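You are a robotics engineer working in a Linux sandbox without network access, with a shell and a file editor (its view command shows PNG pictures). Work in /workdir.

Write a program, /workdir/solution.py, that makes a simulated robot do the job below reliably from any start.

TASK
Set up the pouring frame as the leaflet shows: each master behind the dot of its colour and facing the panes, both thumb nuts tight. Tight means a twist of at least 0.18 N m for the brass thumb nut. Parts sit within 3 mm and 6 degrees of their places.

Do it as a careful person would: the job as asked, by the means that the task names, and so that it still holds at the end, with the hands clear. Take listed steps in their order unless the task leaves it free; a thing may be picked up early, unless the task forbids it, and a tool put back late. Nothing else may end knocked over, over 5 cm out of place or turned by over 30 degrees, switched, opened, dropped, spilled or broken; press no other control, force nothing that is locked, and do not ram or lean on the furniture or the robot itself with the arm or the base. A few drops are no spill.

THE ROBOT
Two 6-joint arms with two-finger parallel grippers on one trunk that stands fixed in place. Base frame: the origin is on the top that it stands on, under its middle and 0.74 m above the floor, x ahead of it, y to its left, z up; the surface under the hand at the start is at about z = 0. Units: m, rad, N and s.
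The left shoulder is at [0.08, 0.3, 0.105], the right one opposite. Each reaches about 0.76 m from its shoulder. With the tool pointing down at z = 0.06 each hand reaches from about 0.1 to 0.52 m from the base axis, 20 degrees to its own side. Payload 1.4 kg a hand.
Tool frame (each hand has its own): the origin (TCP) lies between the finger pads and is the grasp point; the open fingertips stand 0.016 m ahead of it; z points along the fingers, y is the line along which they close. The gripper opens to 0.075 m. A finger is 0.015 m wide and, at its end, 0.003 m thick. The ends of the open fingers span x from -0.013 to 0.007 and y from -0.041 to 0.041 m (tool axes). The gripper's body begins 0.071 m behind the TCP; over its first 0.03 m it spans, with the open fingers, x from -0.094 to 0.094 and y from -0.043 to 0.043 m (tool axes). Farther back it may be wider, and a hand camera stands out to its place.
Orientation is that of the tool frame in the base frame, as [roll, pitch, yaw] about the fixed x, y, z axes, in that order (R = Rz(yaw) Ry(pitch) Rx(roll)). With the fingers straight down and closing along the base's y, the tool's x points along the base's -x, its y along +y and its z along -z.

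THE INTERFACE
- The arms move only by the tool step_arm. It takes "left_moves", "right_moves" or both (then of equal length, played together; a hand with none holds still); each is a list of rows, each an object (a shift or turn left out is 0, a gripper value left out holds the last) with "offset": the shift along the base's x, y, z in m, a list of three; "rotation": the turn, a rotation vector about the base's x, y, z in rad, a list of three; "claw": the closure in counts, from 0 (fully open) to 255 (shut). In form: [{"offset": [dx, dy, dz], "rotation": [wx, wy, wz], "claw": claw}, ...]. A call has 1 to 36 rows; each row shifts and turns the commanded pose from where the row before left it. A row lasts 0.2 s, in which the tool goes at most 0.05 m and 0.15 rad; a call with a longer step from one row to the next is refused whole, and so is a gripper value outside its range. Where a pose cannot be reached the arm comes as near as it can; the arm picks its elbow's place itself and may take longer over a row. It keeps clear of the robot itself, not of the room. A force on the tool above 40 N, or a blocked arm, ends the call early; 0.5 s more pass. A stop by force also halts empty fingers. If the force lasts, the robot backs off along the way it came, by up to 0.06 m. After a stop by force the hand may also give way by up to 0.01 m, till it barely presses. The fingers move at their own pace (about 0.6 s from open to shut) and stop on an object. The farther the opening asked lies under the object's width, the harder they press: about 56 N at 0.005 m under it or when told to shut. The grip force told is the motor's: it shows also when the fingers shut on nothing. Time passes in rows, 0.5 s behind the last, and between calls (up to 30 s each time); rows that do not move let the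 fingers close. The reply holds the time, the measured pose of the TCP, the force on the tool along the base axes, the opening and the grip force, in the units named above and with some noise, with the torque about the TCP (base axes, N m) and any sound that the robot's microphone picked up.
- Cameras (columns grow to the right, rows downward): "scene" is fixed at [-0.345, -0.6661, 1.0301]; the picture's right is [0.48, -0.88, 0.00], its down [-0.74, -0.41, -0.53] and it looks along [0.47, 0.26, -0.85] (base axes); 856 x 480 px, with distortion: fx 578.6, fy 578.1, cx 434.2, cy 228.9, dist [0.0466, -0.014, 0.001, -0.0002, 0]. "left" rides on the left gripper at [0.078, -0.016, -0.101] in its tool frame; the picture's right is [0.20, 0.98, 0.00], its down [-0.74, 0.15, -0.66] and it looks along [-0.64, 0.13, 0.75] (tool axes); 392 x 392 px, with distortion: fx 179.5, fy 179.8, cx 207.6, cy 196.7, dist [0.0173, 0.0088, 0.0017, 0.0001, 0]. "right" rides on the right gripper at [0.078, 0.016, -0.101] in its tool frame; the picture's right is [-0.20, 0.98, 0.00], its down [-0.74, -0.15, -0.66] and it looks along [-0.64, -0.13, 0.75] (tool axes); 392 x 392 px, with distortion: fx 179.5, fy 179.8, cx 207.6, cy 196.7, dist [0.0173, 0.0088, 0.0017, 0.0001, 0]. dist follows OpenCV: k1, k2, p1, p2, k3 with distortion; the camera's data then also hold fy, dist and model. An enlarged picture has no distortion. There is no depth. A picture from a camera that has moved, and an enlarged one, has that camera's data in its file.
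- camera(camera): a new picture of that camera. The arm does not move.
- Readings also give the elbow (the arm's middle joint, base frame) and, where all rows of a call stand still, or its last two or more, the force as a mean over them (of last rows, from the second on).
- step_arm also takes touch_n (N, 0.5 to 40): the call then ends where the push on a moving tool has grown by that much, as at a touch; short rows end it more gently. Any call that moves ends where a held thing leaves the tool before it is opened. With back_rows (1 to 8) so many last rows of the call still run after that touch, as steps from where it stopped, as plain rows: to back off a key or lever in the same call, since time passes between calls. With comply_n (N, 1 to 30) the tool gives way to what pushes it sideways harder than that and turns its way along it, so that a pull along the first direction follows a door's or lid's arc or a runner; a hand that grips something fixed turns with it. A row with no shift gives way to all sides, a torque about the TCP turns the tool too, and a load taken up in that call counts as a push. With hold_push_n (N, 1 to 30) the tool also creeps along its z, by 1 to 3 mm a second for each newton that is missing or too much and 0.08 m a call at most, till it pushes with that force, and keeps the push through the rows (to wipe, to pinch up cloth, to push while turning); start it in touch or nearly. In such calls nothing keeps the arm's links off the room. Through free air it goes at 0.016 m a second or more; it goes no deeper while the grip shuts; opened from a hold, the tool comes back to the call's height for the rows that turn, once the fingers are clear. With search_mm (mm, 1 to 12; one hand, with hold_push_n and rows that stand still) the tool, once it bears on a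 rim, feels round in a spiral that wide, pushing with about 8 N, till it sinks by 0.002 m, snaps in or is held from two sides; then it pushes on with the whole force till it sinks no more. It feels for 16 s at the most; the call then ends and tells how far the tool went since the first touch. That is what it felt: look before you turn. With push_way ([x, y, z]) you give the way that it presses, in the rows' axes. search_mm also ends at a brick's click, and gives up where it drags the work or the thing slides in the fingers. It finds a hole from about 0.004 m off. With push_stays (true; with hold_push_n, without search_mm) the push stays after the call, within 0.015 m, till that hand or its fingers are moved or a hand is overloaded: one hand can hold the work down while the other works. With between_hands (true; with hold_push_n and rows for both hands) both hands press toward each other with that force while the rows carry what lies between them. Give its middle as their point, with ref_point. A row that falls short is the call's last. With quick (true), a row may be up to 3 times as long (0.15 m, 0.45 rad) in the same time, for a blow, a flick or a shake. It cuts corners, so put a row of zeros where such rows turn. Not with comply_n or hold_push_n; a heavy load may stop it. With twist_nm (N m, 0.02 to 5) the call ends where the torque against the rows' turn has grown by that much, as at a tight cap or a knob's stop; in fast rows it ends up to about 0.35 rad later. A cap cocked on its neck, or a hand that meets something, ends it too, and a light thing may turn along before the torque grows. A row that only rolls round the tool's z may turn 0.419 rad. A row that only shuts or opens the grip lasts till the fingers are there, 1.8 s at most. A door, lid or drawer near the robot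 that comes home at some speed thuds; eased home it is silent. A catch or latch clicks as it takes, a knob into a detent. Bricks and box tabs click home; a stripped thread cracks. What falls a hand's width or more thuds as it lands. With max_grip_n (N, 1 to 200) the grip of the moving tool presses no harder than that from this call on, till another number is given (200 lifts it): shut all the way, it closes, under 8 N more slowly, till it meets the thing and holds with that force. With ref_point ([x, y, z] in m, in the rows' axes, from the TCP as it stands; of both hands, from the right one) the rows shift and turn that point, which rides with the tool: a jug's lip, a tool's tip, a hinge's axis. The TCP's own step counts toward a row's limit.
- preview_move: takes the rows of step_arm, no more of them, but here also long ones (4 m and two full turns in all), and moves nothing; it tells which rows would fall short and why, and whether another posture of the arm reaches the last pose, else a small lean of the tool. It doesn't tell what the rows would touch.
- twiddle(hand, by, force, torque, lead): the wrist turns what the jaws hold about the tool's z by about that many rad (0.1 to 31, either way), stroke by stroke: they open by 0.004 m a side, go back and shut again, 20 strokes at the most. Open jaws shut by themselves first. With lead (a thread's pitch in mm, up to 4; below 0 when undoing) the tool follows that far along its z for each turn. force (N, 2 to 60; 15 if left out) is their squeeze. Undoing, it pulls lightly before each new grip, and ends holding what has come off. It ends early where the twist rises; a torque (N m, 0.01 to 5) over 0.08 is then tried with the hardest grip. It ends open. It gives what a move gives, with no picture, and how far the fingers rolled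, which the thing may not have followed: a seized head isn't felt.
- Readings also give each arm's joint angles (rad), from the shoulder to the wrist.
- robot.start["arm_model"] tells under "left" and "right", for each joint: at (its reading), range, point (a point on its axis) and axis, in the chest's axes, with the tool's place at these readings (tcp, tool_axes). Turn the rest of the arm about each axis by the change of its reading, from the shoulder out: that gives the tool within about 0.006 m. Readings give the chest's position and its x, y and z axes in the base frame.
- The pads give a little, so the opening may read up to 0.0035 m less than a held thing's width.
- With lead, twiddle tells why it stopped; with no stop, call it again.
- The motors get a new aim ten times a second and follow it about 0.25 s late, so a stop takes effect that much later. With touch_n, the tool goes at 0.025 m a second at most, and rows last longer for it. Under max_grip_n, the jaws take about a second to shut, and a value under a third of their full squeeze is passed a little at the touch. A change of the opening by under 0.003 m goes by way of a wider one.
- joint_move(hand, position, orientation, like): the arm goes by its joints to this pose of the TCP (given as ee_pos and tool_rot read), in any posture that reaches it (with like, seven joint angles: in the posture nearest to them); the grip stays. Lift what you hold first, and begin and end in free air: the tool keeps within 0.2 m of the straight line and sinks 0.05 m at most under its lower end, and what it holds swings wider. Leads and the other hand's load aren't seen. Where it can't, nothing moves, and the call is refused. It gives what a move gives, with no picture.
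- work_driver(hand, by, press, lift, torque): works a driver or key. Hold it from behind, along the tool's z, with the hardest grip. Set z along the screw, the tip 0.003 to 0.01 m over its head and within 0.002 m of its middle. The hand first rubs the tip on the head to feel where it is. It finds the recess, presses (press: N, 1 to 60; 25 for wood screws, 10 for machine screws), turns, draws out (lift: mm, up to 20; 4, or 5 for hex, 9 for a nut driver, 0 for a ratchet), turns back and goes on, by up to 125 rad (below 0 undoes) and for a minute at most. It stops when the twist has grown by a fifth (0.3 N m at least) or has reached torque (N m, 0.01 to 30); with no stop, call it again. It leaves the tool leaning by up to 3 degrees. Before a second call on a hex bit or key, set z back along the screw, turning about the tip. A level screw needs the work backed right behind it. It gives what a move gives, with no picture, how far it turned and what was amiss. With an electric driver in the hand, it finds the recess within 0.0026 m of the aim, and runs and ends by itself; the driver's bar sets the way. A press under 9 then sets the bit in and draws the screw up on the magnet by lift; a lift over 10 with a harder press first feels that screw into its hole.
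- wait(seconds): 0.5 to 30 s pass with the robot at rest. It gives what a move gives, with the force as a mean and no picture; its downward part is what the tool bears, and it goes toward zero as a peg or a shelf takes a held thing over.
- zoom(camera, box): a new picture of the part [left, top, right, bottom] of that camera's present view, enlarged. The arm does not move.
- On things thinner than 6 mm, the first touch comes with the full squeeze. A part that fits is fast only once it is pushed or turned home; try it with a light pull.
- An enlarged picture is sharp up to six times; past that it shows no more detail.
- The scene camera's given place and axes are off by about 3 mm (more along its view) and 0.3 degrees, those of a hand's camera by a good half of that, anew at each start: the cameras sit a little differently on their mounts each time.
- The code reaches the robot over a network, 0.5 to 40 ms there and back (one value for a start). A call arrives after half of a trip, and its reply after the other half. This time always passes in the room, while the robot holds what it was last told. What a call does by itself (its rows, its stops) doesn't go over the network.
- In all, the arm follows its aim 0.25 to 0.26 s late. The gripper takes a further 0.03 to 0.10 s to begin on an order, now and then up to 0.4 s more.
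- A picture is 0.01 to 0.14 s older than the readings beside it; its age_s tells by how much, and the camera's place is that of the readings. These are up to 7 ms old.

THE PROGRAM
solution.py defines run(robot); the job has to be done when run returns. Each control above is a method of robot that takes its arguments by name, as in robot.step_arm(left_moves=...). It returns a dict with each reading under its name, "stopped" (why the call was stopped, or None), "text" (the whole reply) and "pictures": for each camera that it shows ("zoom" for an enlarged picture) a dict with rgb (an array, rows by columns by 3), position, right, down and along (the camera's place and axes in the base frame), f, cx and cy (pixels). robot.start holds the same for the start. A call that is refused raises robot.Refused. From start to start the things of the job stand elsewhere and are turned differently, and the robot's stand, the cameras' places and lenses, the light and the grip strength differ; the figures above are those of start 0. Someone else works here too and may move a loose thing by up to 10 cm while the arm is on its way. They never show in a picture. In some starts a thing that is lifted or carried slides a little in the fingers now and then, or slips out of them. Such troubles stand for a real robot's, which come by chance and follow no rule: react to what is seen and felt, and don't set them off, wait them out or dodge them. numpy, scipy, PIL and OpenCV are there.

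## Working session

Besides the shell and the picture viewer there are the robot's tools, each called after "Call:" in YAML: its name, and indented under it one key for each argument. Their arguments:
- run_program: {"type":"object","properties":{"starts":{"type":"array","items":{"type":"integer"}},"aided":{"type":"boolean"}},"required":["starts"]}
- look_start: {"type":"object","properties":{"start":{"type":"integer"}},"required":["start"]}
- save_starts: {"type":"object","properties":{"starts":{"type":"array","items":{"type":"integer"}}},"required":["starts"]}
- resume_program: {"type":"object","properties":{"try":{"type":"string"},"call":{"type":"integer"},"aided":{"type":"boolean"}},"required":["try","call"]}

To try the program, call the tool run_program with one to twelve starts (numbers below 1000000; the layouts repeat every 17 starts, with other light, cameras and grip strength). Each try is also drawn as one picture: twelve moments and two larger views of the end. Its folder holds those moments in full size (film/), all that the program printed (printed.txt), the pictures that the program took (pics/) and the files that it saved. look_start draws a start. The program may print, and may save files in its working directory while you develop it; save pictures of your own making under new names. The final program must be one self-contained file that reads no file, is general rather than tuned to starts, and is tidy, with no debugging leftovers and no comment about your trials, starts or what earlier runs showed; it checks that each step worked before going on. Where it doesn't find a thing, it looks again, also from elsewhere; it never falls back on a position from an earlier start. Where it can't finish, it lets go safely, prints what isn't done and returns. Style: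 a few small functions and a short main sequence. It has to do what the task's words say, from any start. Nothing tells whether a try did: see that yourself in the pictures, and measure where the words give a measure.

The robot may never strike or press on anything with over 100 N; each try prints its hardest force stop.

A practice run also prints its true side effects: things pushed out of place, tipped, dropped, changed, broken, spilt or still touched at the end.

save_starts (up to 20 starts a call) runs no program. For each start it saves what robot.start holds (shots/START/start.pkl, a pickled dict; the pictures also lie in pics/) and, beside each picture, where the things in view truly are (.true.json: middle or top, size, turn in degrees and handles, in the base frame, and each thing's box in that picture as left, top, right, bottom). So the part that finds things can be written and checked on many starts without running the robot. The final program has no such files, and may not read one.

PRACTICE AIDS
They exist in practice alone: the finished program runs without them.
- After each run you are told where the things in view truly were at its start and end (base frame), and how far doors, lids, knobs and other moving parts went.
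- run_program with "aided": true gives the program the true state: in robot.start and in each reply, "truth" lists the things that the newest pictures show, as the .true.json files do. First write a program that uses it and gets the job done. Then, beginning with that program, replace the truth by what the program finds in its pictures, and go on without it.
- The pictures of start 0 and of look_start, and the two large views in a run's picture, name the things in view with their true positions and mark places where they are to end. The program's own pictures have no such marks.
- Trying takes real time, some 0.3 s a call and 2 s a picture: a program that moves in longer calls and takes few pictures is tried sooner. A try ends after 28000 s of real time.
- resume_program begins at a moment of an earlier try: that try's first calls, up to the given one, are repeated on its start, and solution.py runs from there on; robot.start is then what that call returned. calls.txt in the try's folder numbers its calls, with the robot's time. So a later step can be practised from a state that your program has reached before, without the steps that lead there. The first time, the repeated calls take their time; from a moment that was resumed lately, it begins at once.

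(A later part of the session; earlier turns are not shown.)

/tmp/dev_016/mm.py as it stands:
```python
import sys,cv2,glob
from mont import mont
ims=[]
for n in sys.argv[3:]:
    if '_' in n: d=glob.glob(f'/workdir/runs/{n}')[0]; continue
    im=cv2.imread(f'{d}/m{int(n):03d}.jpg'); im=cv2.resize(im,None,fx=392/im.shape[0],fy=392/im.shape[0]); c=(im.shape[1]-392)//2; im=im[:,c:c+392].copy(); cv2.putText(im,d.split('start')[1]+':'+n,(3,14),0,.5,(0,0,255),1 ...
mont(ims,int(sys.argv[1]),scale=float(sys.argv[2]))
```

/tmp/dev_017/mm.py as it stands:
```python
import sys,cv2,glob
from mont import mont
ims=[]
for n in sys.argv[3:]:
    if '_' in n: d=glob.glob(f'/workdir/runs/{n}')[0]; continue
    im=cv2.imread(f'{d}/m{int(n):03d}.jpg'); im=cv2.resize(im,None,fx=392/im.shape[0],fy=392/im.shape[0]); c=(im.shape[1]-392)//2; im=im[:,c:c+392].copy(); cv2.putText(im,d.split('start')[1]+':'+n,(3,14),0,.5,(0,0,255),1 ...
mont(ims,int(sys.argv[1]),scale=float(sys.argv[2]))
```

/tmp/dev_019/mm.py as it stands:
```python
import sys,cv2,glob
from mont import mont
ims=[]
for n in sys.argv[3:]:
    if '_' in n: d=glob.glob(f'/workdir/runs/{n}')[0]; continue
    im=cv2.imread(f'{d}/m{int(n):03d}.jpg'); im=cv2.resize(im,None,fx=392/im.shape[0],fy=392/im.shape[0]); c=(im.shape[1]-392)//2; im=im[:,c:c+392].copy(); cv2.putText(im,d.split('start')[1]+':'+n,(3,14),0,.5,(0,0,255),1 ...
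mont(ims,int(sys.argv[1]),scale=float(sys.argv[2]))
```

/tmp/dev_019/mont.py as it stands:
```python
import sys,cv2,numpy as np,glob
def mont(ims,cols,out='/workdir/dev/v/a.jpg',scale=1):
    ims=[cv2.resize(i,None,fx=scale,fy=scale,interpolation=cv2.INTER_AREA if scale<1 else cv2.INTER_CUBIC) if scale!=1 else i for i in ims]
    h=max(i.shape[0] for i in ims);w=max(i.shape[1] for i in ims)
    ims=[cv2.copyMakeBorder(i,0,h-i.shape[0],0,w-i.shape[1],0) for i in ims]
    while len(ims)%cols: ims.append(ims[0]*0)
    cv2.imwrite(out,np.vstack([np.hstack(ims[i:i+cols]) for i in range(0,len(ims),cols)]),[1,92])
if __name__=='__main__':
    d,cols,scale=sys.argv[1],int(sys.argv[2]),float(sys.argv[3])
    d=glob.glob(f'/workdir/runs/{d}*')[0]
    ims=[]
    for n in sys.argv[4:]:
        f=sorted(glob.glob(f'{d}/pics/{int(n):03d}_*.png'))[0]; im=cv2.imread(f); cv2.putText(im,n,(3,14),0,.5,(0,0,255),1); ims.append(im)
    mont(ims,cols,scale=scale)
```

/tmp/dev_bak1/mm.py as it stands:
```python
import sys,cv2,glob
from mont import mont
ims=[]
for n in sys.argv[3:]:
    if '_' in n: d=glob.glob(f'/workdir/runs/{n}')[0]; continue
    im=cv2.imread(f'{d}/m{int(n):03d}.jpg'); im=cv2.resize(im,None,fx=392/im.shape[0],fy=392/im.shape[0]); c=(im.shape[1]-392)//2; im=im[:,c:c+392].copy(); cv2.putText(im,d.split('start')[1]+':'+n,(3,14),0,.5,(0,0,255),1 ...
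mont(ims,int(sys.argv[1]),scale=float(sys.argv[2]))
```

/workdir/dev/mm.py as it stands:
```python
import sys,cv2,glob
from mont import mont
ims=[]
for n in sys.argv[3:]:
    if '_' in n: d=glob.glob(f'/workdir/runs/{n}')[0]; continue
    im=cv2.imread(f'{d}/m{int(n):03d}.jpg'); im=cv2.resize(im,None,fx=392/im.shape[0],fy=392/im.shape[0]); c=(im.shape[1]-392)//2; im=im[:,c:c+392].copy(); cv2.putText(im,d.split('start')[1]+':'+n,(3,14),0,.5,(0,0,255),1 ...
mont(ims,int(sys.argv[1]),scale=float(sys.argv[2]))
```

```bash
cd /workdir; sed -n 20,116p runs/021_start1/log.txt | cut -c1-150 | grep -v 'settle\|set_jaws\|push'
```

```text
   #17 left FRAME met 0.85 [-0.  -0.  -0.1 -0.4 -1.3  0.7] at [323.  93.  18.]
   #18 left FRAME met 0.89 [-0.1 -0.1 -0.1  0.5  0.6  1.1] at [324.  95.  19.]
   #19 scene FRAME met 0.36 [-0.1  0.1  0.9  7.6  0.6  0. ] at [322.  79.  18.]
   #20 right MASTER_BOARD met 0.56 [ 0.1 -1.6  2.9  6.5 -3.6  2.9] at [ 407. -208.    9.]
   #21 right MASTER_BOARD met 0.56 [-0.   1.4  2.8 -6.5  3.7  2.6] at [ 410. -210.    9.]
   #22 right MASTER_BOARD met 0.46 [ 0.   0.5  6.3  1.1 -0.8 -2.8] at [ 333. -145.    4.]
   #23 right MASTER_BOARD met 0.49 [ 0.1 -0.6  6.4 -1.1  0.7 -3.2] at [ 335. -143.    3.]
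   #24 right MASTER_BOARD met 0.94 [ -0.9  -0.2   0.4   0.9 -26.5  -1.4] at [ 285. -182.    5.]
   #25 right MASTER_BOARD met 0.95 [ 0.9  0.2  0.4 -0.9 26.5 -1.4] at [ 287. -184.    5.]
   #26 right DIVIDER_BOARD met 0.58 [-0.   0.1 -3.2  2.7 -0.3 -3.6] at [ 391. -204.    3.]
   #27 right DIVIDER_BOARD met 0.57 [ 0.  -0.1 -3.2 -2.7  0.3 -3.6] at [ 389. -205.    3.]
   #28 right DIVIDER_BOARD met 0.22 [-0.2 -0.2 -5.4 -8.6 -0.8 -0.3] at [ 321. -125.    6.]
   #29 right DIVIDER_BOARD met 0.24 [ 0.6  0.5 -4.8 10.3 -0.   2.2] at [ 320. -126.    9.]
   #30 right DIVIDER_BOARD met 0.04 [-0.  -0.  -5.1  5.5  0.9  1.1] at [ 125. -456.    8.]
   #31 right DIVIDER_BOARD met 0.05 [ 0.1  0.  -5.1 -5.  -1.1  1.4] at [ 123. -456.    8.]
   #32 right PANE_BOARD met 0.49 [-0.1  0.2 -1.3  2.6  0.3 -1.3] at [ 397. -198.    5.]
   #33 right PANE_BOARD met 0.49 [ 0.3 -0.2 -1.3 -2.5 -0.2 -1.2] at [ 400. -200.    6.]
   #34 right PANE_BOARD met 0.23 [ 0.1 -1.3  7.5 16.3 -3.5  0.1] at [ 357. -129.    7.]
   #35 right PANE_BOARD met 0.22 [ -0.    1.4   7.2 -16.7   3.5   0.5] at [ 359. -125.    7.]
   #36 right PLATE met 1.00 [ 0.1  0.3 -2.2 -1.4 -1.5  0.9] at [412.  31.   6.]
   #37 right PLATE met 1.00 [-0.1 -0.4 -2.2  1.4  1.5  1. ] at [413.  30.   6.]
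   #38 right FORMER met 0.42 [-0.   0.1  0.2  0.6 -3.3  0.1] at [417.  60.  11.]
   #39 right NUT met 0.30 [ 0.  -0.  -0.3 -2.9 -4.6  0.1] at [413.  59.   8.]
   #40 right FORMER met 0.89 tilt 48 at [415.  61.  11.]
   #41 right FORMER met 0.38 [ 0.1  0.   0.5  0.6 -3.4  0.2] at [415.  56.  21.]
   #42 right NUT met 0.24 [-0.1 -0.   0.1 -3.2 -4.7 -0.4] at [411.  55.  18.]
   #43 right FORMER met 0.47 tilt 50 at [413.  57.  18.]
   #44 right FORMER met 0.40 tilt 90 at [415.  59.  18.]
   #45 right NUT met 0.34 tilt 51 at [410.  59.  18.]
   #46 right NUT met 0.29 tilt 89 at [416.  56.  18.]
   #47 right FORMER met 0.95 [ 0.1 -0.2 -0.4  3.   0.5 -1.2] at [ 116. -195.   10.]
   #48 right NUT met 0.19 [ 0.1 -0.1  0.3  3.1  5.6 -0.8] at [ 116. -189.    7.]
   #49 right FORMER met 0.97 [ 0.1 -0.1  0.2  0.4 -0.3 -0.5] at [ 487. -139.   10.]
   #50 right NUT met 0.22 [ 0.1  0.   0.  -1.2  5.6 -0.4] at [ 485. -133.    8.]
  examine t 182.6
   #51 left FORMER met 0.79 [ 0.2 -1.1  0.5 -0.2 -1.5 -1.3] at [413.  60.  10.]
   #52 left FORMER met 0.82 [-0.1  0.1 -1.   3.   1.  -0.3] at [415.  61.   8.]
   #53 left FORMER met 0.84 [-0.2  0.4  0.2 -0.2  0.  -0.2] at [415.  61.   8.]
   #54 left FORMER met 0.85 [ 0.6 -0.3  0.4 -0.9 -0.6  0.5] at [415.  60.   9.]
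  examine former met 1 former true-believed [-0.78 -0.97  0.03] tilt 47 span 29/21.0 at [101.  -9.  10.] mytilt 47
   #55 right MASTER_BOARD met 0.30 [ -0.2  -0.1  -5.8 -13.3   5.3  -1.2] at [360. 311.   5.]
   #56 right MASTER_BOARD met 0.39 [  0.9  -0.3  -4.7  -0.9  -5.4 -10.3] at [359. 294.  -4.]
   #57 right MASTER_BOARD met 0.96 [ -0.2  -0.4  -0.2   1.  -20.5  -0.7] at [ 286. -183.    6.]
   #58 right MASTER_BOARD met 0.85 [-0.   0.3 -0.2 -1.  20.5 -0.7] at [ 288. -184.    6.]
   #59 right MASTER_BOARD met 0.46 [-0.  -0.   5.9  7.1 -1.5 -2.9] at [ 335. -146.    3.]
   #60 right MASTER_BOARD met 0.52 [ 0.   0.1  5.9 -7.1  1.5 -2.8] at [ 337. -143.    4.]
   #61 right DIVIDER_BOARD met 0.96 [ 0.6 -0.1  0.1 -1.6 -4.2  3.2] at [351. 296.  10.]
   #62 right DIVIDER_BOARD met 0.96 [-0.6  0.1  0.1  1.7  4.3  3.2] at [352. 294.  10.]
   #63 right DIVIDER_BOARD met 0.14 [  0.1  -0.2   0.7 -11.9   8.1   1.6] at [ 288. -148.    8.]
   #64 right DIVIDER_BOARD met 0.13 [-0.5  0.4  1.7 13.1 -6.9  0.8] at [ 285. -149.    7.]
   #65 right DIVIDER_BOARD met 0.36 [ 0.4  0.5  4.   0.2 11.3  1.7] at [ 332. -118.    8.]
   #66 right DIVIDER_BOARD met 0.35 [ -0.4  -0.3   4.2  -0.1 -11.5   2.3] at [ 333. -120.    9.]
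   #67 right PANE_BOARD met 0.28 [ -0.1  -0.4  -6.3  -4.  -12.7  -0.3] at [ 287. -190.    7.]
   #68 right PANE_BOARD met 0.20 [ 0.3  0.2 -0.4 -7.3 12.1  0.1] at [ 302. -189.    7.]
   #69 right PANE_BOARD met 0.22 [  0.1  -0.2  -6.8  -3.4 -15.   -1.6] at [ 279. -150.    5.]
   #70 right PANE_BOARD met 0.22 [-0.   0.  -5.8  3.  15.1 -1.8] at [ 283. -152.    5.]
   #71 right FORMER met 0.20 [ 0.   0.1 -0.   2.8  8.7  0.4] at [ 366. -152.   11.]
   #72 right NUT met 0.18 [-0.   0.1  0.2  7.3 -6.6 -0.1] at [ 371. -167.    8.]
   #73 right FORMER met 0.46 tilt 48 at [ 370. -164.   14.]
   #74 right FORMER met 0.41 tilt 85 at [ 374. -159.   12.]
   #75 right NUT met 0.34 tilt 56 at [ 363. -166.   20.]
   #76 right NUT met 0.14 tilt 95 at [ 354. -160.    5.]
   #77 right PANE_BOARD met 0.97 [-0.5 -0.3 -1.3  1.4  2.1 -0. ] at [ 396. -232.    7.]
   #78 right PANE_BOARD met 0.98 [ 0.5  0.3 -1.3 -1.4 -2.1 -0. ] at [ 399. -234.    7.]
   #79 right PANE_BOARD met 0.19 [ 0.2 -0.2 -5.5 -1.2 13.  -0.7] at [ 275. -179.    6.]
   #80 right PANE_BOARD met 0.22 [ -0.1  -0.2  -3.7   1.6 -12.4   1. ] at [ 278. -182.    8.]
   #81 right FORMER met 0.19 [ 0.   0.   0.1 -5.8  2.   0.1] at [ 231. -317.   11.]
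   #82 right NUT met 0.94 [-0.2  0.2  2.5 -9.8  2.  -0.4] at [ 227. -317.    8.]
   #83 right FORMER met 0.22 [-0.  -0.  -0.1  6.1 -3.1 -0.5] at [ 229. -317.   10.]
   #84 right NUT met 0.00 [-0.  -0.  -0.   5.  -3.2 -0.2] at [ 228. -317.    8.]
   #85 right FORMER met 0.44 tilt 47 at [ 223. -323.   10.]
   #86 right FORMER met 0.00 tilt 90 at [ 224. -316.    8.]
   #87 right NUT met 0.48 tilt 52 at [ 228. -319.   12.]
   #88 right NUT met 0.22 tilt 87 at [ 226. -319.   12.]
   #89 right FORMER met 1.00 [-0.2 -0.   0.1 -0.1 -0.1  0.1] at [ 339. -439.   11.]
   #90 right NUT met 0.23 [ 0.1  0.  -0.3  3.5  4.5 -0.5] at [ 343. -434.    8.]
   #91 right NUT met 0.97 [-0.  -0.  -0.   0.1  1.4  0. ] at [ 267. -403.    8.]
   #92 left FRAME met 0.88 [-0.1  0.1  0.1 -0.8 -0.1  0.6] at [313.  79.  18.]
   #93 right MASTER_BOARD met 0.93 [-0.2  0.3  0.2  0.2 -0.9 -0.6] at [ 286. -184.    6.]
DOTS ['silver', 'gold', 'copper', 'teal']
  found frame 1.00 (array([314.,  79.,  17.]), 0)
  found master board 0.93 (array([ 286., -183.,    6.]), 0)
  found divider board 0.96 (array([352., 294.,   7.]), 0)
  found pane board 0.98 (array([ 399., -234.,    7.]), 0)
  found former 1.00 (array([415.,  60.,  10.]), 47)
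  found former 0.95 (array([ 116., -195.,   11.]), 0)
  found former 0.97 (array([ 487., -139.,   11.]), 0)
  found former 1.00 (array([ 339., -439.,   11.]), 0)
  found plate 1.00 (array([413.,  30.,   5.]), 0)
  found nut 0.94 (array([ 227., -317.,    8.]), 0)
  found nut 0.97 (array([ 267., -403.,    8.]), 0)
  survey t 313.4
!! TROUBLE no hand can bring the former to its place in detour t 339.6
  look_again t 364.2
!! TROUBLE no hand can bring the former to its place in detour t 366.6
!! GAVE UP former no hand can bring the former to its place
== former [ 0.34 -0.44  0.  ] right lean 7 w 16 at [ 0.  0. 14.] t 393.5
```

```bash
cd /workdir; sed -n 25,260p runs/021_start7/log.txt | cut -c1-150 | grep -v 'set_jaws\|push' | sed 's/  */ /g'
```

```text
 #23 right DIVIDER_BOARD met 0.59 [ 0.2 -0.4 -1.2 -0.7 2. -4.2] at [ 417. -171. 3.]
 #24 right DIVIDER_BOARD met 0.11 [-0.5 -0.1 -5.9 -1.2 -8.9 2.3] at [ 188. -474. 9.]
 #25 right DIVIDER_BOARD met 0.11 [ 0.4 -0.1 -5.9 0.2 7.8 3.6] at [ 190. -474. 10.]
 #26 right PANE_BOARD met 0.91 [ -0.5 -0. 0.7 3.4 -20.1 0.7] at [ 418. -197. 7.]
 #27 right PANE_BOARD met 0.91 [ 0.5 0.1 0.7 -3.4 20.1 0.8] at [ 421. -200. 8.]
 #28 right PLATE met 1.00 [ 0. 0.1 -0.4 0.6 -1. 0.4] at [435. 59. 5.]
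 #29 right PLATE met 1.00 [-0.1 -0.1 -0.4 -0.6 1. 0.4] at [437. 57. 5.]
 #30 right FORMER met 0.95 [-0.1 0. -0.2 1.6 -2. 0. ] at [262. 107. 11.]
 #31 right NUT met 0.14 [-0. 0. 0.2 -2. -6.2 -0.7] at [259. 102. 8.]
 #32 right FORMER met 0.98 [-0. 0.2 -0.4 0.2 -0.8 -0.8] at [503. -6. 10.]
 #33 right NUT met 0.26 [-0.1 0.2 -0. -1.9 -6.4 -0.9] at [500. -11. 7.]
 #34 right FORMER met 0.33 [-0.1 0.1 -0.3 -1. 5. -1. ] at [ 544. -270. 10.]
 #35 right NUT met 0.24 [ 0.4 0.2 0.4 -1.7 8.3 -2. ] at [ 543. -267. 6.]
 #36 right FORMER met 0.34 tilt 49 at [ 544. -273. 8.]
 #37 right FORMER met 0.63 tilt 86 at [ 545. -271. 7.]
 #38 right NUT met 0.51 tilt 53 at [ 545. -270. 12.]
 #39 right NUT met 0.45 tilt 92 at [ 547. -273. 12.]
 #40 right DIVIDER_BOARD met 0.92 [ 0.4 0.1 -0.1 -1.1 0.1 1.5] at [314. 300. 8.]
 #41 right DIVIDER_BOARD met 0.91 [-0.4 -0.1 -0.1 1. -0.1 1.5] at [314. 298. 8.]
 #42 right FORMER met 0.13 [-0.1 -0. -0.1 -1.9 -7.9 1.3] at [ 317. -475. 12.]
 #43 right NUT met 0.08 [-0.1 -0.1 0.3 10.4 -3.5 1.2] at [ 329. -470. 9.]
 #44 right FORMER met 0.23 tilt 53 at [ 326. -466. 14.]
 #45 right FORMER met 0.15 tilt 91 at [ 321. -462. 5.]
 #46 right NUT met 0.18 tilt 52 at [ 312. -468. 10.]
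 #47 right NUT met 0.13 tilt 89 at [ 316. -471. 17.]
 #48 right FORMER met 0.14 [-0.1 -0. 0. 8.7 -3.9 1.9] at [ 385. -471. 13.]
 #49 right NUT met 0.17 [-0.1 -0. -0.1 6.3 -4.9 1.6] at [ 382. -472. 10.]
 #50 right FORMER met 0.24 tilt 52 at [ 377. -469. 13.]
 #51 right FORMER met 0.24 tilt 94 at [ 379. -463. 5.]
 #52 right NUT met 0.21 tilt 51 at [ 382. -464. 13.]
 #53 right NUT met 0.12 tilt 86 at [ 374. -471. 17.]
 #54 right FORMER met 1.00 [-0.1 0.3 0.6 -0.7 -0.4 0.6] at [ 321. -386. 12.]
 #55 right NUT met 0.10 [ 0. -0. 1.3 -2.9 5.3 -0.4] at [ 319. -380. 8.]
 #56 right FORMER met 0.94 [-0. 0.3 -0.2 -2.7 0.5 -1.2] at [ 542. -273. 10.]
 #57 right NUT met 0.24 [-0. 0. 0. -5.2 -3.8 -0.3] at [ 539. -277. 8.]
 #58 right NUT met 0.87 [ 0. 0.2 -3. 3.3 -9.9 -0. ] at [ 219. -319. 8.]
 #59 right NUT met 0.92 [ 0.1 0.1 0.3 0.2 -0.1 -0.8] at [ 281. -327. 7.]
 #60 left FRAME met 0.92 [-0. 0.2 0. -1. -0.4 -0.1] at [328. 72. 17.]
 #61 right MASTER_BOARD met 0.99 [ 0. -0.1 0.1 -0.4 0.9 -0.8] at [ 201. -174. 6.]
DOTS ['silver', 'gold', 'copper', 'teal']
 found frame 1.00 (array([329., 72., 17.]), 0)
 found master board 0.99 (array([ 201., -174., 6.]), 0)
 found divider board 0.92 (array([314., 300., 7.]), 0)
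 found pane board 0.91 (array([ 421., -200., 7.]), 0)
 found former 0.95 (array([262., 107., 11.]), 0)
 found former 0.98 (array([502., -6., 11.]), 0)
 found former 1.00 (array([ 321., -386., 11.]), 0)
 found former 0.94 (array([ 542., -273., 11.]), 0)
 found plate 1.00 (array([435., 59., 5.]), 0)
 found nut 0.87 (array([ 219., -319., 8.]), 0)
 found nut 0.92 (array([ 281., -327., 8.]), 0)
 survey t 252.5
== former [ 0.32 -0.39 0. ] right lean 7 w 16 at [ 0. 0. 14.] t 252.5
 #62 right FORMER met 0.97 [-0.2 -0.1 0.1 0.7 -1.6 0.8] at [ 321. -388. 12.]
 settle True t=268 miss [-0.2 0. -0.3 -0.1 -0.6 -0.2] dz +1.6 -2.1 -1.7 -1.6 -1.2 -0.2
 #63 right FORMER met 0.96 [-0.2 -0.2 -0.1 0.4 0.6 1. ] at [ 322. -387. 12.]
 settle True t=270 miss [ 0. 0. 0.1 -0. -0.7 0.3] dz -0.1 +0.3
 settle True t=278 miss [-0.1 -0.1 0.1 0.9 -0.5 -0.2] dz +2.7 +1.4 -0.8 -1.2 -1.3 -1.1 -0.2 -0.0 -0.1 -0.2
 #64 right FORMER met 0.97 [-0. -0.1 0. 0. -0. 0.1] at [ 322. -386. 44.]
 locate_load former true-believed [-1.79 -0.95 -0.49] tilt 0 span 22/22.0 at [ -0. -458. 44.]
 put_in frame [ 0. -25. 9.]
 #65 right FRAME met 0.81 [ 0.1 0.5 -0.4 0.5 -0.3 -0.1] at [330. 72. 17.]
 #66 right FORMER met 0.98 [-0. -0. 0. -0. -0. 0.1] at [328. 44. 61.]
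 locate_load former true-believed [-0.18 0.13 -0. ] tilt 0 span 22/22.1 at [ -3. -27. 61.]
 settle True t=305 miss [ 0.1 -0. -0.1 0.3 -0.2 -0.5] dz +1.9 -0.8 -1.0 -1.3 -2.7 -2.9 -1.9 -1.4 -0.7 -0.5
 #67 right FRAME met 0.79 [ 0. 0.5 -0.1 0.3 -0.6 0.9] at [330. 72. 18.]
 #68 right FORMER met 1.00 [ 0.2 0.2 -0. -0.2 0.1 0.3] at [331. 46. 35.]
 locate_load former true-believed [-0.26 -0.07 0.16] tilt 0 span 22/22.0 at [ 0. -25. 35.]
 settle True t=312 miss [ 0.1 0. -0.3 0.1 0.3 0.1] dz +1.2 +0.7 +3.0 +2.5 +2.2 +1.0 +0.8 +0.3 +0.1
 #69 right FRAME met 0.79 [-0. 0.3 -0.3 0.3 -0.6 0.3] at [330. 72. 18.]
 #70 right FORMER met 0.94 [ 0. 0.4 0.1 -0.3 -0.2 -0.1] at [331. 46. 20.]
 confirm former true-believed [-0.32 -0.07 0.13] tilt 0 span 22/22.0 at [ 0. -25. 20.] mytilt 0.4
== former [0.26 0.11 0. ] left lean 15 w 16 at [ 0. 0. 14.] t 318.6
 #71 left FORMER met 0.95 [-0.1 0. 0. 0.8 -0.9 0.1] at [263. 106. 11.]
 TRUTH brass sprue former [0.193, 0.114, 0.008] 90 80.0
 TRUTH brass sprue former [0.194, 0.115, 0.008] 90 80.0
 settle True t=356 miss [-0. 0. -0.1 0.3 0.3 -0.4] dz -0.3 -2.0 -1.7 -1.4 -0.4
 #72 left FORMER met 0.04 [-0. 0. -0. 4.9 1. -0.1] at [268. 107. 11.]
!! TROUBLE the former is not where it was seen in pick t 356.1
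 #73 left FORMER met 0.15 [ 0.1 0.1 -0. -4.4 0.9 0.7] at [295. 97. 27.]
 #74 left FORMER met 0.27 [-2.8 5.5 -0.7 1. 3. 2.2] at [298. 99. 25.]
 #75 left FORMER met 0.22 tilt 48 at [297. 99. 24.]
 #76 left FORMER met 0.29 tilt 91 at [297. 93. 24.]
 #77 left FORMER met 0.30 tilt 118 at [296. 92. 24.]
 #78 left FORMER met 0.29 tilt 150 at [296. 96. 27.]
 #79 left FORMER met 0.17 [ 0. 0.1 -0.1 -8.2 2.1 -0.1] at [296. 97. 11.]
 #80 left FORMER met 0.58 [-0.3 -0.7 0. 2.3 -0. 0.5] at [302. 95. 11.]
 #81 left FORMER met 0.23 tilt 49 at [309. 91. 12.]
 #82 left FORMER met 0.00 tilt 90 at [304. 95. 8.]
 #83 left FORMER met 0.00 tilt 117 at [306. 93. 10.]
 #84 left FORMER met 0.56 tilt 145 at [303. 96. 12.]
 #85 left FORMER met 0.43 [ 0.1 0.2 0.5 4.8 0.9 -0.7] at [205. 111. 10.]
 #86 left FORMER met 0.47 [-0.3 2. -0.4 -6.4 0.6 3.9] at [206. 111. 7.]
 #87 left FORMER met 0.39 tilt 49 at [202. 115. 12.]
 #88 left FORMER met 0.95 tilt 90 at [203. 111. 6.]
 examine t 369.2
 #89 left FORMER met 0.91 [ 0.4 0.1 -0.6 -0.2 -0.7 -0.6] at [204. 112. 6.]
 #90 left FORMER met 0.85 [ 0. -0.5 -1.4 -0.8 1. 1.6] at [202. 112. 7.]
 #91 left FORMER met 0.87 [-0.1 0.2 -0.2 0.5 -0.7 0.1] at [202. 112. 7.]
 #92 left FORMER met 0.90 [-0.1 0.1 -0.6 -1.3 1.2 -0.7] at [203. 111. 8.]
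 examine former met 1 former true-believed [1.28 2.04 0.79] tilt 90 span 18/16.0 at [-129. 37. 7.] mytilt 90
 check_frame
 #93 left FRAME met 0.89 [-0.2 -0.2 0.4 1.8 0.4 1. ] at [331. 73. 18.]
 #94 left FORMER met 1.00 [-0.1 0.2 0.5 0.3 0. -0.1] at [332. 47. 21.]
 check_frame []
 found former 1.00 (array([203., 111., 8.]), 90)
 look_again t 415.8
 detour cost 18 tilt 50 at [183. -24. 3.]
== former [0.21 0.11 0.01] right lean 82 w 16 at [ 0. 0. 12.] t 420.2
 #95 right FORMER met 0.94 [-0.1 0. 0. 0.6 -0.4 0.6] at [202. 111. 7.]
 settle True t=479 miss [-0.1 -0. -0.1 0.4 0.4 -0.7] dz -0.1 -2.6 -0.7
 #96 right FORMER met 0.94 [ 0.1 0.1 0. 0. -0.2 -0.4] at [203. 112. 7.]
 settle True t=480 miss [-0.1 -0.1 -0.1 0.1 0.2 -0.7] dz -0.7
 settle True t=485 miss [-0. 0.1 0. -0.6 -0.4 -0.4] dz +3.5 +0.2 -0.7 -0.6 -1.1 -0.4
 #97 right FORMER met 0.96 [ 0.3 -0.1 -0.1 -0.4 0.2 0.9] at [201. 110. 34.]
 locate_load former true-believed [3.06 1.11 1.26] tilt 90 span 18/16.0 at [-132. 37. 34.]
 put_in None [183.36 -23.93 2.61]
 #98 right FORMER met 0.98 [ 0.2 -0.3 -0. -0.2 0.1 0.8] at [189. -16. 45.]
 locate_load former true-believed [ 0.26 0.26 -0.37] tilt 50 span 29/20.3 at [-142. -89. 44.]
 settle True t=498 miss [-0. -0.2 0.1 -0.5 -0.3 -0. ] dz +1.6 -0.0
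 #99 right FORMER met 0.91 [ 0.3 -0. -0. -0.1 0.1 0.8] at [185. -16. 19.]
 locate_load former true-believed [ 0.53 -0.04 0.72] tilt 49 span 29/20.6 at [-146. -90. 18.]
 settle True t=504 miss [ 0.1 0.1 -0. 0. -0.1 -0.6] dz +1.1 +1.2 -1.1 -1.1 -1.3 -0.7 -0.6
 TRUTH brass sprue former [0.184, -0.006, 0.008] 90 -14.0
 #100 right FORMER met 0.33 [-2.9 -0.2 -2.3 3. 1.5 -4.7] at [186. -22. 9.]
 #101 right FORMER met 0.73 [ 2.2 -2. 1.8 -4.5 3. 5.9] at [191. -9. 10.]
 confirm former true-believed [ 2.31 1.1 -1.32] tilt 90 span 21/20.1 at [-140. -83. 9.] mytilt 52.0
== former [ 0.19 -0.02 0. ] left lean 15 w 16 at [ 1. 0. 15.] t 516.3
 #102 left FORMER met 0.39 [ 1.1 -0.2 0.8 -0.2 -0.7 0.7] at [190. -9. 10.]
!! TROUBLE the former is not where it was seen in pick t 545.1
 #103 right FORMER met 0.52 [-0.1 0. -0.2 -0.2 -3.5 -0.3] at [192. -11. 11.]
 #104 right FORMER met 0.56 [ 2.4 1.7 1.4 0.2 -4.3 2.9] at [192. -12. 8.]
 #105 right FORMER met 0.67 tilt 53 at [192. -10. 9.]
 #106 right FORMER met 0.93 tilt 90 at [192. -9. 6.]
 examine t 569.1
 #107 right FORMER met 0.90 [-0.4 -0.2 -2.5 -0.3 -0.6 -0.7] at [193. -10. 6.]
 #108 right FORMER met 0.95 [-0.1 0.2 -0.4 -0.8 0.4 -0. ] at [192. -10. 7.]
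 #109 right FORMER met 0.91 [-0.3 0.3 -0.3 -0. 0.4 0.3] at [192. -9. 7.]
 #110 right FORMER met 0.94 [ 0.5 -0.5 -0.9 0.1 -0.7 0.4] at [193. -9. 7.]
 examine former met 1 former true-believed [0.39 0.55 0.54] tilt 90 span 21/15.9 at [-138. -83. 7.] mytilt 90
 found former 1.00 (array([193., -9., 8.]), 90)
 look_again t 598.8
 detour cost 21 tilt 50 at [226. 82. 3.]
== former [ 0.19 -0.02 0.01] right lean 82 w 16 at [ 1. 0. 12.] t 603.8
 #111 right FORMER met 0.95 [-0.1 0.7 0.1 0.1 2.7 -0.4] at [190. -9. 8.]
 settle True t=646 miss [-0.1 0.1 0.2 0.7 -0.1 -0.6] dz +1.7 -1.3 -1.3 -1.4 -0.5 -0.4 -0.3 -0.3 -0.6
 #112 right FORMER met 0.93 [ 0.1 -0. 0. -0.4 -2.1 -0.1] at [192. -9. 8.]
 settle True t=648 miss [ 0. 0.1 0.1 0.1 -0.3 -0.8] dz -0.8 -0.8
 settle True t=650 miss [-0.1 -0.1 -0.1 0.1 0.3 0.2] dz +4.3 +1.6 +0.2
 #113 right FORMER met 0.92 [0.3 0.1 0. 0.3 0.1 1.1] at [192. -10. 39.]
 locate_load former true-believed [1.26 0.4 0.8 ] tilt 91 span 21/16.1 at [-139. -83. 38.]
 put_in None [225.86 81.94 2.61]
 #114 right FORMER met 0.94 [-0.1 -0.3 0.1 0.7 0. 0.9] at [233. 79. 82.]
 locate_load former true-believed [ 0.69 0.98 -0.17] tilt 50 span 31/20.4 at [-99. 6. 82.]
 settle True t=665 miss [ 0.1 0. -0.1 0.2 0.1 -0.6] dz +3.4 -0.5 -0.9 -0.4 -0.6
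 #115 right FORMER met 0.92 [0.1 0.2 0. 0.3 0.1 1.1] at [235. 80. 18.]
 locate_load former true-believed [-0.29 1.05 0.38] tilt 49 span 31/20.6 at [-98. 7. 18.]
 settle True t=670 miss [ 0.2 0.1 -0.2 -0.3 -0.3 -0.3] dz +1.4 +0.2 +0.1 -1.5 -2.7 -2.0 -0.3
 TRUTH brass sprue former [0.228, 0.079, 0.008] 90 -111.0
 #116 right FORMER met 0.38 [-3.4 -0.3 -2.7 -3.3 3.3 5.6] at [239. 75. 11.]
 #117 right FORMER met 0.35 [ 0.2 0.6 0.2 -1. 5.3 0.9] at [234. 75. 10.]
 #118 right FORMER met 0.39 [-2.4 -0.2 -1.9 -0.1 5.7 -0.2] at [233. 74. 9.]
 #119 right FORMER met 0.25 [-2.2 0.2 -1.8 -2.8 4.1 3.2] at [237. 75. 10.]
 #120 right FORMER met 0.40 [-2.8 1.3 -2.3 -0.4 5.7 -0.8] at [232. 74. 9.]
!! TROUBLE the former is not where it was put in confirm t 692.0
 #121 left FORMER met 0.44 [ 0.1 -0.1 -0.5 -3.3 2.1 -0.7] at [236. 76. 10.]
 #122 left FORMER met 0.35 [-3.4 -2.2 0.3 5.7 2.5 2.7] at [234. 77. 8.]
 #123 left FORMER met 0.50 tilt 50 at [238. 75. 7.]
 #124 left FORMER met 0.82 tilt 90 at [238. 75. 6.]
 #125 left FORMER met 0.56 tilt 121 at [239. 75. 4.]
 #126 left FORMER met 0.68 tilt 78 at [239. 75. 0.]
 examine t 715.1
 #127 left FORMER met 0.94 [0.1 0.3 0.2 0.8 0.9 0.4] at [238. 76. 5.]
 #128 left FORMER met 0.94 [-0.1 0.1 -0.9 -2.1 -1. -0.7] at [237. 75. 7.]
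 #129 left FORMER met 0.90 [ 0.1 -0. 0.4 0.8 0. -0.2] at [237. 75. 6.]
 #130 left FORMER met 0.90 [-0. -0.1 0.3 -1.7 -1.6 -0.5] at [236. 74. 8.]
 examine former met 1 former true-believed [2.06 1.8 0.45] tilt 90 span 22/15.9 at [-96. 1. 8.] mytilt 90
 check_frame
 #131 left FRAME met 0.89 [ 0. -0.2 0.1 1. 0.9 0.3] at [330. 73. 18.]
 #132 left FORMER met 1.00 [-0.2 0.1 0.2 0.1 0.3 0.1] at [331. 47. 20.]
 check_frame []
 found former 1.00 (array([236., 74., 8.]), 90)
 look_again t 747.0
 detour cost 19 tilt 50 at [183. 16. 3.]
== former [0.23 0.08 0.01] left lean 82 w 16 at [ 0. 0. 12.] t 752.1
 #133 left FORMER met 0.93 [ 0.1 0.4 -0.1 0.8 1. -1. ] at [236. 76. 7.]
 settle True t=790 miss [ 0.1 0. -0.2 -0.4 -0.3 0.1] dz +1.5 +0.1
 #134 left FORMER met 0.88 [-0.5 0.2 0. 0.6 -0.8 0.7] at [236. 75. 7.]
 settle True t=793 miss [-0.1 0.1 0.2 0.6 0.2 -0.6] dz +0.3 -1.5 -0.6
 settle True t=794 miss [ 0. 0. -0.1 0.1 -0.4 -0.7] dz +2.0 -0.7
 TRUTH brass sprue former [0.228, 0.08, 0.008] 90 -111.0
 #135 left FORMER met 0.96 [-0.4 0.1 -0. 0.7 -0.4 0.9] at [236. 76. 66.]
 locate_load former true-believed [2.12 1.16 0.57] tilt 90 span 22/16.0 at [-95. 2. 66.]
 put_in None [182.62 15.65 2.61]
 #136 left FORMER met 0.98 [-0.4 -0.2 -0.1 0.9 -0.4 0.9] at [184. 7. 45.]
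 locate_load former true-believed [ 1.23 3.55 -0.55] tilt 50 span 31/20.4 at [-146. -68. 46.]
 settle True t=806 miss [ 0.1 0. 0.1 -0.1 0.2 -0.6] dz -0.6
 #137 left FORMER met 0.97 [-0.6 0.3 -0.1 0.8 -0.4 0.9] at [186. 8. 18.]
 locate_load former true-believed [-0.53 2.43 -0.31] tilt 49 span 31/20.6 at [-144. -66. 18.]
 settle True t=807 miss [-0. -0.1 0.1 -0.3 0.1 -0.4] dz -0.5 -0.4
 TRUTH brass sprue former [0.178, 0.003, 0.008] 90 -150.0
 #138 left FORMER met 0.37 [-8.5 -4.5 -6.8 2.6 1.7 -4.4] at [181. 11. 8.]
 #139 left FORMER met 0.66 [ 1.4 -0.2 1. -4.5 3.7 4.9] at [186. 0. 9.]
 confirm former true-believed [ 0.66 1.11 -1.62] tilt 90 span 19/20.4 at [-145. -74. 10.] mytilt 50.2
== former [0.18 0.01 0. ] right lean 22 w 16 at [ 1. 0. 15.] t 818.2
 #140 right FORMER met 0.42 [-3.3 -2. -2.7 0.4 -0.6 0.4] at [186. 0. 10.]
!! TROUBLE the former is not where it was seen in pick t 847.4
 #141 left FORMER met 0.40 [-0.1 -0.2 -0. -2. 4.4 -0.8] at [185. 2. 10.]
 #142 left FORMER met 0.43 [-0.8 -3.2 -1.1 2.1 3.3 0.3] at [185. 1. 11.]
 #143 left FORMER met 0.57 tilt 52 at [186. 0. 8.]
 #144 left FORMER met 0.93 tilt 90 at [186. -0. 5.]
 examine t 872.1
```

```bash
cd /workdir; ls -d runs/*_start7 runs/*_start10 runs/*_start1; for r in runs/*_start7 runs/*_start10; do echo $r; grep -n '^!!' $r/log.txt 2>/dev/null| head -3; done; sed -n 75,102p runs/021_start10/log.txt | cut -c1-160| sed 's/  */ /g'
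```

```text
runs/002_start1
runs/003_start1
runs/004_start1
runs/007_start7
runs/012_start1
runs/012_start7
runs/013_start10
runs/015_start10
runs/021_start1
runs/021_start10
runs/021_start7
runs/007_start7
runs/012_start7
runs/021_start7
110:!! TROUBLE the former is not where it was seen in pick t 356.1
167:!! TROUBLE the former is not where it was seen in pick t 545.1
207:!! TROUBLE the former is not where it was put in confirm t 692.0
runs/013_start10
runs/015_start10
runs/021_start10
98:!! TROUBLE the former is not where it was seen in pick t 318.8
139:!! TROUBLE the former is not where it was seen in pick t 475.6
182:!! TROUBLE the former is not where it was seen in pick t 646.2
 #73 left DIVIDER_BOARD met 0.92 [ 0.2 -0.6 0.7 0.8 -0.4 1.3] at [240. 397. 8.]
 #74 left FRAME met 0.94 [-0. -0.1 0.1 0.6 0.4 -0. ] at [350. 199. 17.]
 #75 left FRAME met 0.92 [ 0.2 0.1 0. -0.4 1.6 -0.2] at [349. 200. 17.]
 #76 right MASTER_BOARD met 0.99 [ 0.2 -0. 0.3 -2.1 1.2 -1.4] at [157. -62. 5.]
DOTS ['silver', 'gold', 'copper', 'teal']
 found frame 1.00 (array([349., 199., 17.]), 0)
 found master board 0.99 (array([157., -62., 6.]), 0)
 found divider board 0.93 (array([239., 400., 7.]), 0)
 found pane board 0.93 (array([404., -79., 7.]), 0)
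 found former 0.93 (array([ 556., -239., 11.]), 0)
 found former 1.00 (array([ 510., -148., 11.]), 0)
 found former 0.98 (array([458., 100., 11.]), 0)
 found former 0.98 (array([ 243., -226., 11.]), 0)
 found plate 1.00 (array([466., 281., 5.]), 0)
 found nut 0.86 (array([ 142., -223., 8.]), 0)
 found nut 0.84 (array([ 294., -271., 8.]), 0)
 survey t 294.2
== former [0.46 0.1 0. ] left lean 15 w 16 at [ 0. 0. 14.] t 294.2
 set_jaws 30.0 -> 29.6 f=0
 #77 left FORMER met 0.99 [ 0.1 0.2 0.1 -0.1 -0.8 -0.1] at [458. 99. 11.]
 TRUTH brass sprue former [0.482, 0.004, 0.008] 90 -163.0
 settle True t=319 miss [-0. 0.1 -0. 0.5 -0.5 -0.6] dz -0.5 -2.2 -2.2 -2.1 -1.4 -2.9 -0.6
 #78 left FORMER met 0.08 [-0. 0. -0. 4.2 1. -0. ] at [462. 100. 11.]
!! TROUBLE the former is not where it was seen in pick t 318.8
 #79 left FORMER met 0.33 [ 0.2 0. -0.1 -3. 5.4 -0.5] at [476. 21. 10.]
 #80 left FORMER met 0.40 [ 1.7 -0.5 0. 1.9 2.2 1.1] at [478. 18. 10.]
 #81 left FORMER met 0.45 tilt 54 at [477. 18. 9.]
 #82 left FORMER met 1.00 tilt 90 at [478. 17. 4.]
```

```bash
cd /workdir; ls runs/021_start7 | grep -v '^m[0-9]' ; head -c 1500 runs/021_start7/printed.txt; grep -n 'step_arm' runs/021_start7/calls.txt | awk 'NR>0' | sed -n 1,3p; awk '{print}' runs/021_start7/calls.txt | grep -n ' 3[2-5][0-9]\.' | cut -c1-200 | head -30
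```

```text
calls.txt
film
film.png
log.txt
matches.pkl
pics
printed.txt
solution.py
state_end.pkl
state_survey.pkl
The pouring frame is set up.
1:1 1.0 s step_arm
2:2 3.2 s step_arm
4:4 8.3 s step_arm
145:145 322.3 s step_arm
146:146 330.8 s step_arm
147:147 336.5 s step_arm
148:148 345.1 s step_arm
149:149 352.1 s step_arm
150:150 352.1 s zoom
151:151 353.1 s step_arm
152:152 353.9 s step_arm
153:153 354.6 s step_arm
154:154 355.4 s step_arm
155:155 356.1 s step_arm
156:156 356.2 s zoom
157:157 357.7 s step_arm
158:158 358.5 s step_arm
```

```bash
cd /workdir; ls runs/021_start7/pics | wc -l; ls runs/021_start7/pics | sed -n 1,12p; ls runs/021_start7/pics | grep -E '^(14[89]|15[0-6])'; python3 dev/mm.py 4 1 021_start7 71 72 021_start10 77 78
```

```text
656
000_left.json
000_left.png
000_right.json
000_right.png
000_scene.json
000_scene.png
003_zoom.json
003_zoom.png
006_zoom.json
006_zoom.png
009_zoom.json
009_zoom.png
153_zoom.json
153_zoom.png
154_zoom.json
154_zoom.png
```

View /workdir/dev/v/a.jpg

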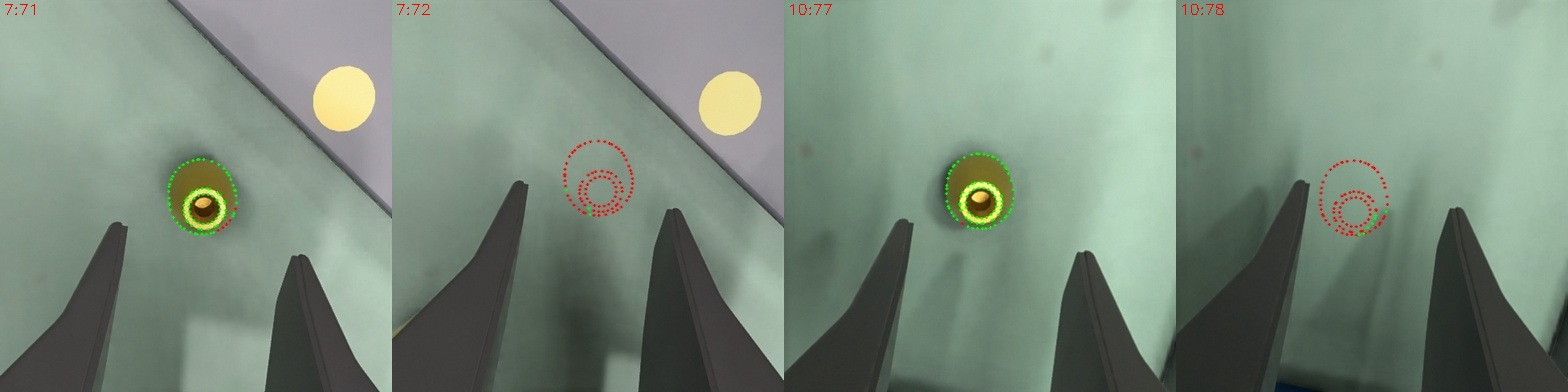

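```bash
cd /workdir; for r in runs/01[6-9]_start* runs/02*_start*; do l=$(grep -n '^!!' $r/log.txt 2>/dev/null | awk '/DEV DROP/{exit} {print}' | head -2 | cut -c1-90 | tr '\n' '|'); echo "$(basename $r): $l"; done; ls runs/021_start7/film
```

```text
016_start19: 315:!! TROUBLE there is no room for the hand at the former in put_in t 581.1|714:!! TROUBLE there is no room for the hand at the teal in put_in t 920.7|
016_start20: 61:!! TROUBLE no clear way for the right arm in move t 200.8|64:!! TROUBLE no clear way for the right arm in move t 204.3|
016_start24: 659:!! TROUBLE the fingers missed the divider in pick t 714.1|696:!! TROUBLE the fingers missed the divider in pick t 732.9|
016_start27: 235:!! TROUBLE the fingers missed the former in pick t 406.7|336:!! TROUBLE the former is not where it was seen in pick t 528.2|
016_start30: 504:!! TROUBLE the silver is not where it was put in confirm t 643.2|547:!! TROUBLE a silver is not found in fit_one t 802.3|
016_start31: 229:!! TROUBLE the pane board is not found in survey t 567.6|
016_start32: 898:!! TROUBLE the divider does not go in in put_in t 954.7|1267:!! TROUBLE the plate slipped out of the fingers in move t 1282.1|
016_start33: 463:!! TROUBLE no hand can bring the former to its place in fit_one t 717.5|476:!! TROUBLE no hand can bring the former to its place in fit_one t 731.1|
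017_start11: 
017_start2: 
017_start34: 683:!! TROUBLE the frame is not where it was seen in put_in t 1447.2|688:!! TROUBLE there is no room for the hand at the plate in put_in t 1449.9|
017_start35: 190:!! TROUBLE the former is not where it was seen in pick t 561.9|227:!! TROUBLE the former slipped out of the fingers in move t 612.1|
017_start37: 639:!! TROUBLE the pane is not where it was put in confirm t 1437.3|651:!! TROUBLE a pane is not found in fit_one t 1440.0|
017_start41: 569:!! TROUBLE the nut is not where it was seen in pick t 1368.7|
017_start47: 433:!! TROUBLE the teal is not where it was put in confirm t 980.5|518:!! TROUBLE a teal is not found in fit_one t 1216.8|
017_start48: 140:!! TROUBLE the fingers missed the former in pick t 523.3|171:!! TROUBLE the fingers missed the former in pick t 599.0|
017_start5: 
017_start50: 216:!! TROUBLE the fingers missed the former in pick t 741.2|671:!! TROUBLE the pane does not go in in put_in t 1661.8|
017_start8: 
017_start9: 
018_start0: 
019_start34: 88:!! TROUBLE the colours on the frame are not clear in survey t 373.2|138:!! TROUBLE the fingers missed the former in pick t 452.8|
019_start37: 
019_start47: 
019_start48: 115:!! TROUBLE the fingers missed the former in pick t 464.7|172:!! TROUBLE the fingers missed the former in pick t 555.8|
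019_start50: 
019_start53: 
020_start34: 
021_start0: 
021_start1: 112:!! TROUBLE no hand can bring the former to its place in detour t 339.6|114:!! TROUBLE no hand can bring the former to its place in detour t 366.6|
021_start10: 98:!! TROUBLE the former is not where it was seen in pick t 318.8|139:!! TROUBLE the former is not where it was seen in pick t 475.6|
021_start11: 297:!! TROUBLE the copper is not where it was put in confirm t 749.5|372:!! TROUBLE the former is not where it was seen in pick t 980.7|
021_start2: 
021_start3: 
021_start4: 
021_start5: 
021_start6: 
021_start7: 110:!! TROUBLE the former is not where it was seen in pick t 356.1|167:!! TROUBLE the former is not where it was seen in pick t 545.1|
021_start8: 
021_start9: 
00_0s.png
01_82s.png
02_140s.png
03_237s.png
04_372s.png
05_531s.png
06_833s.png
07_1094s.png
08_1377s.png
09_1709s.png
10_1999s.png
11_2460s.png
```

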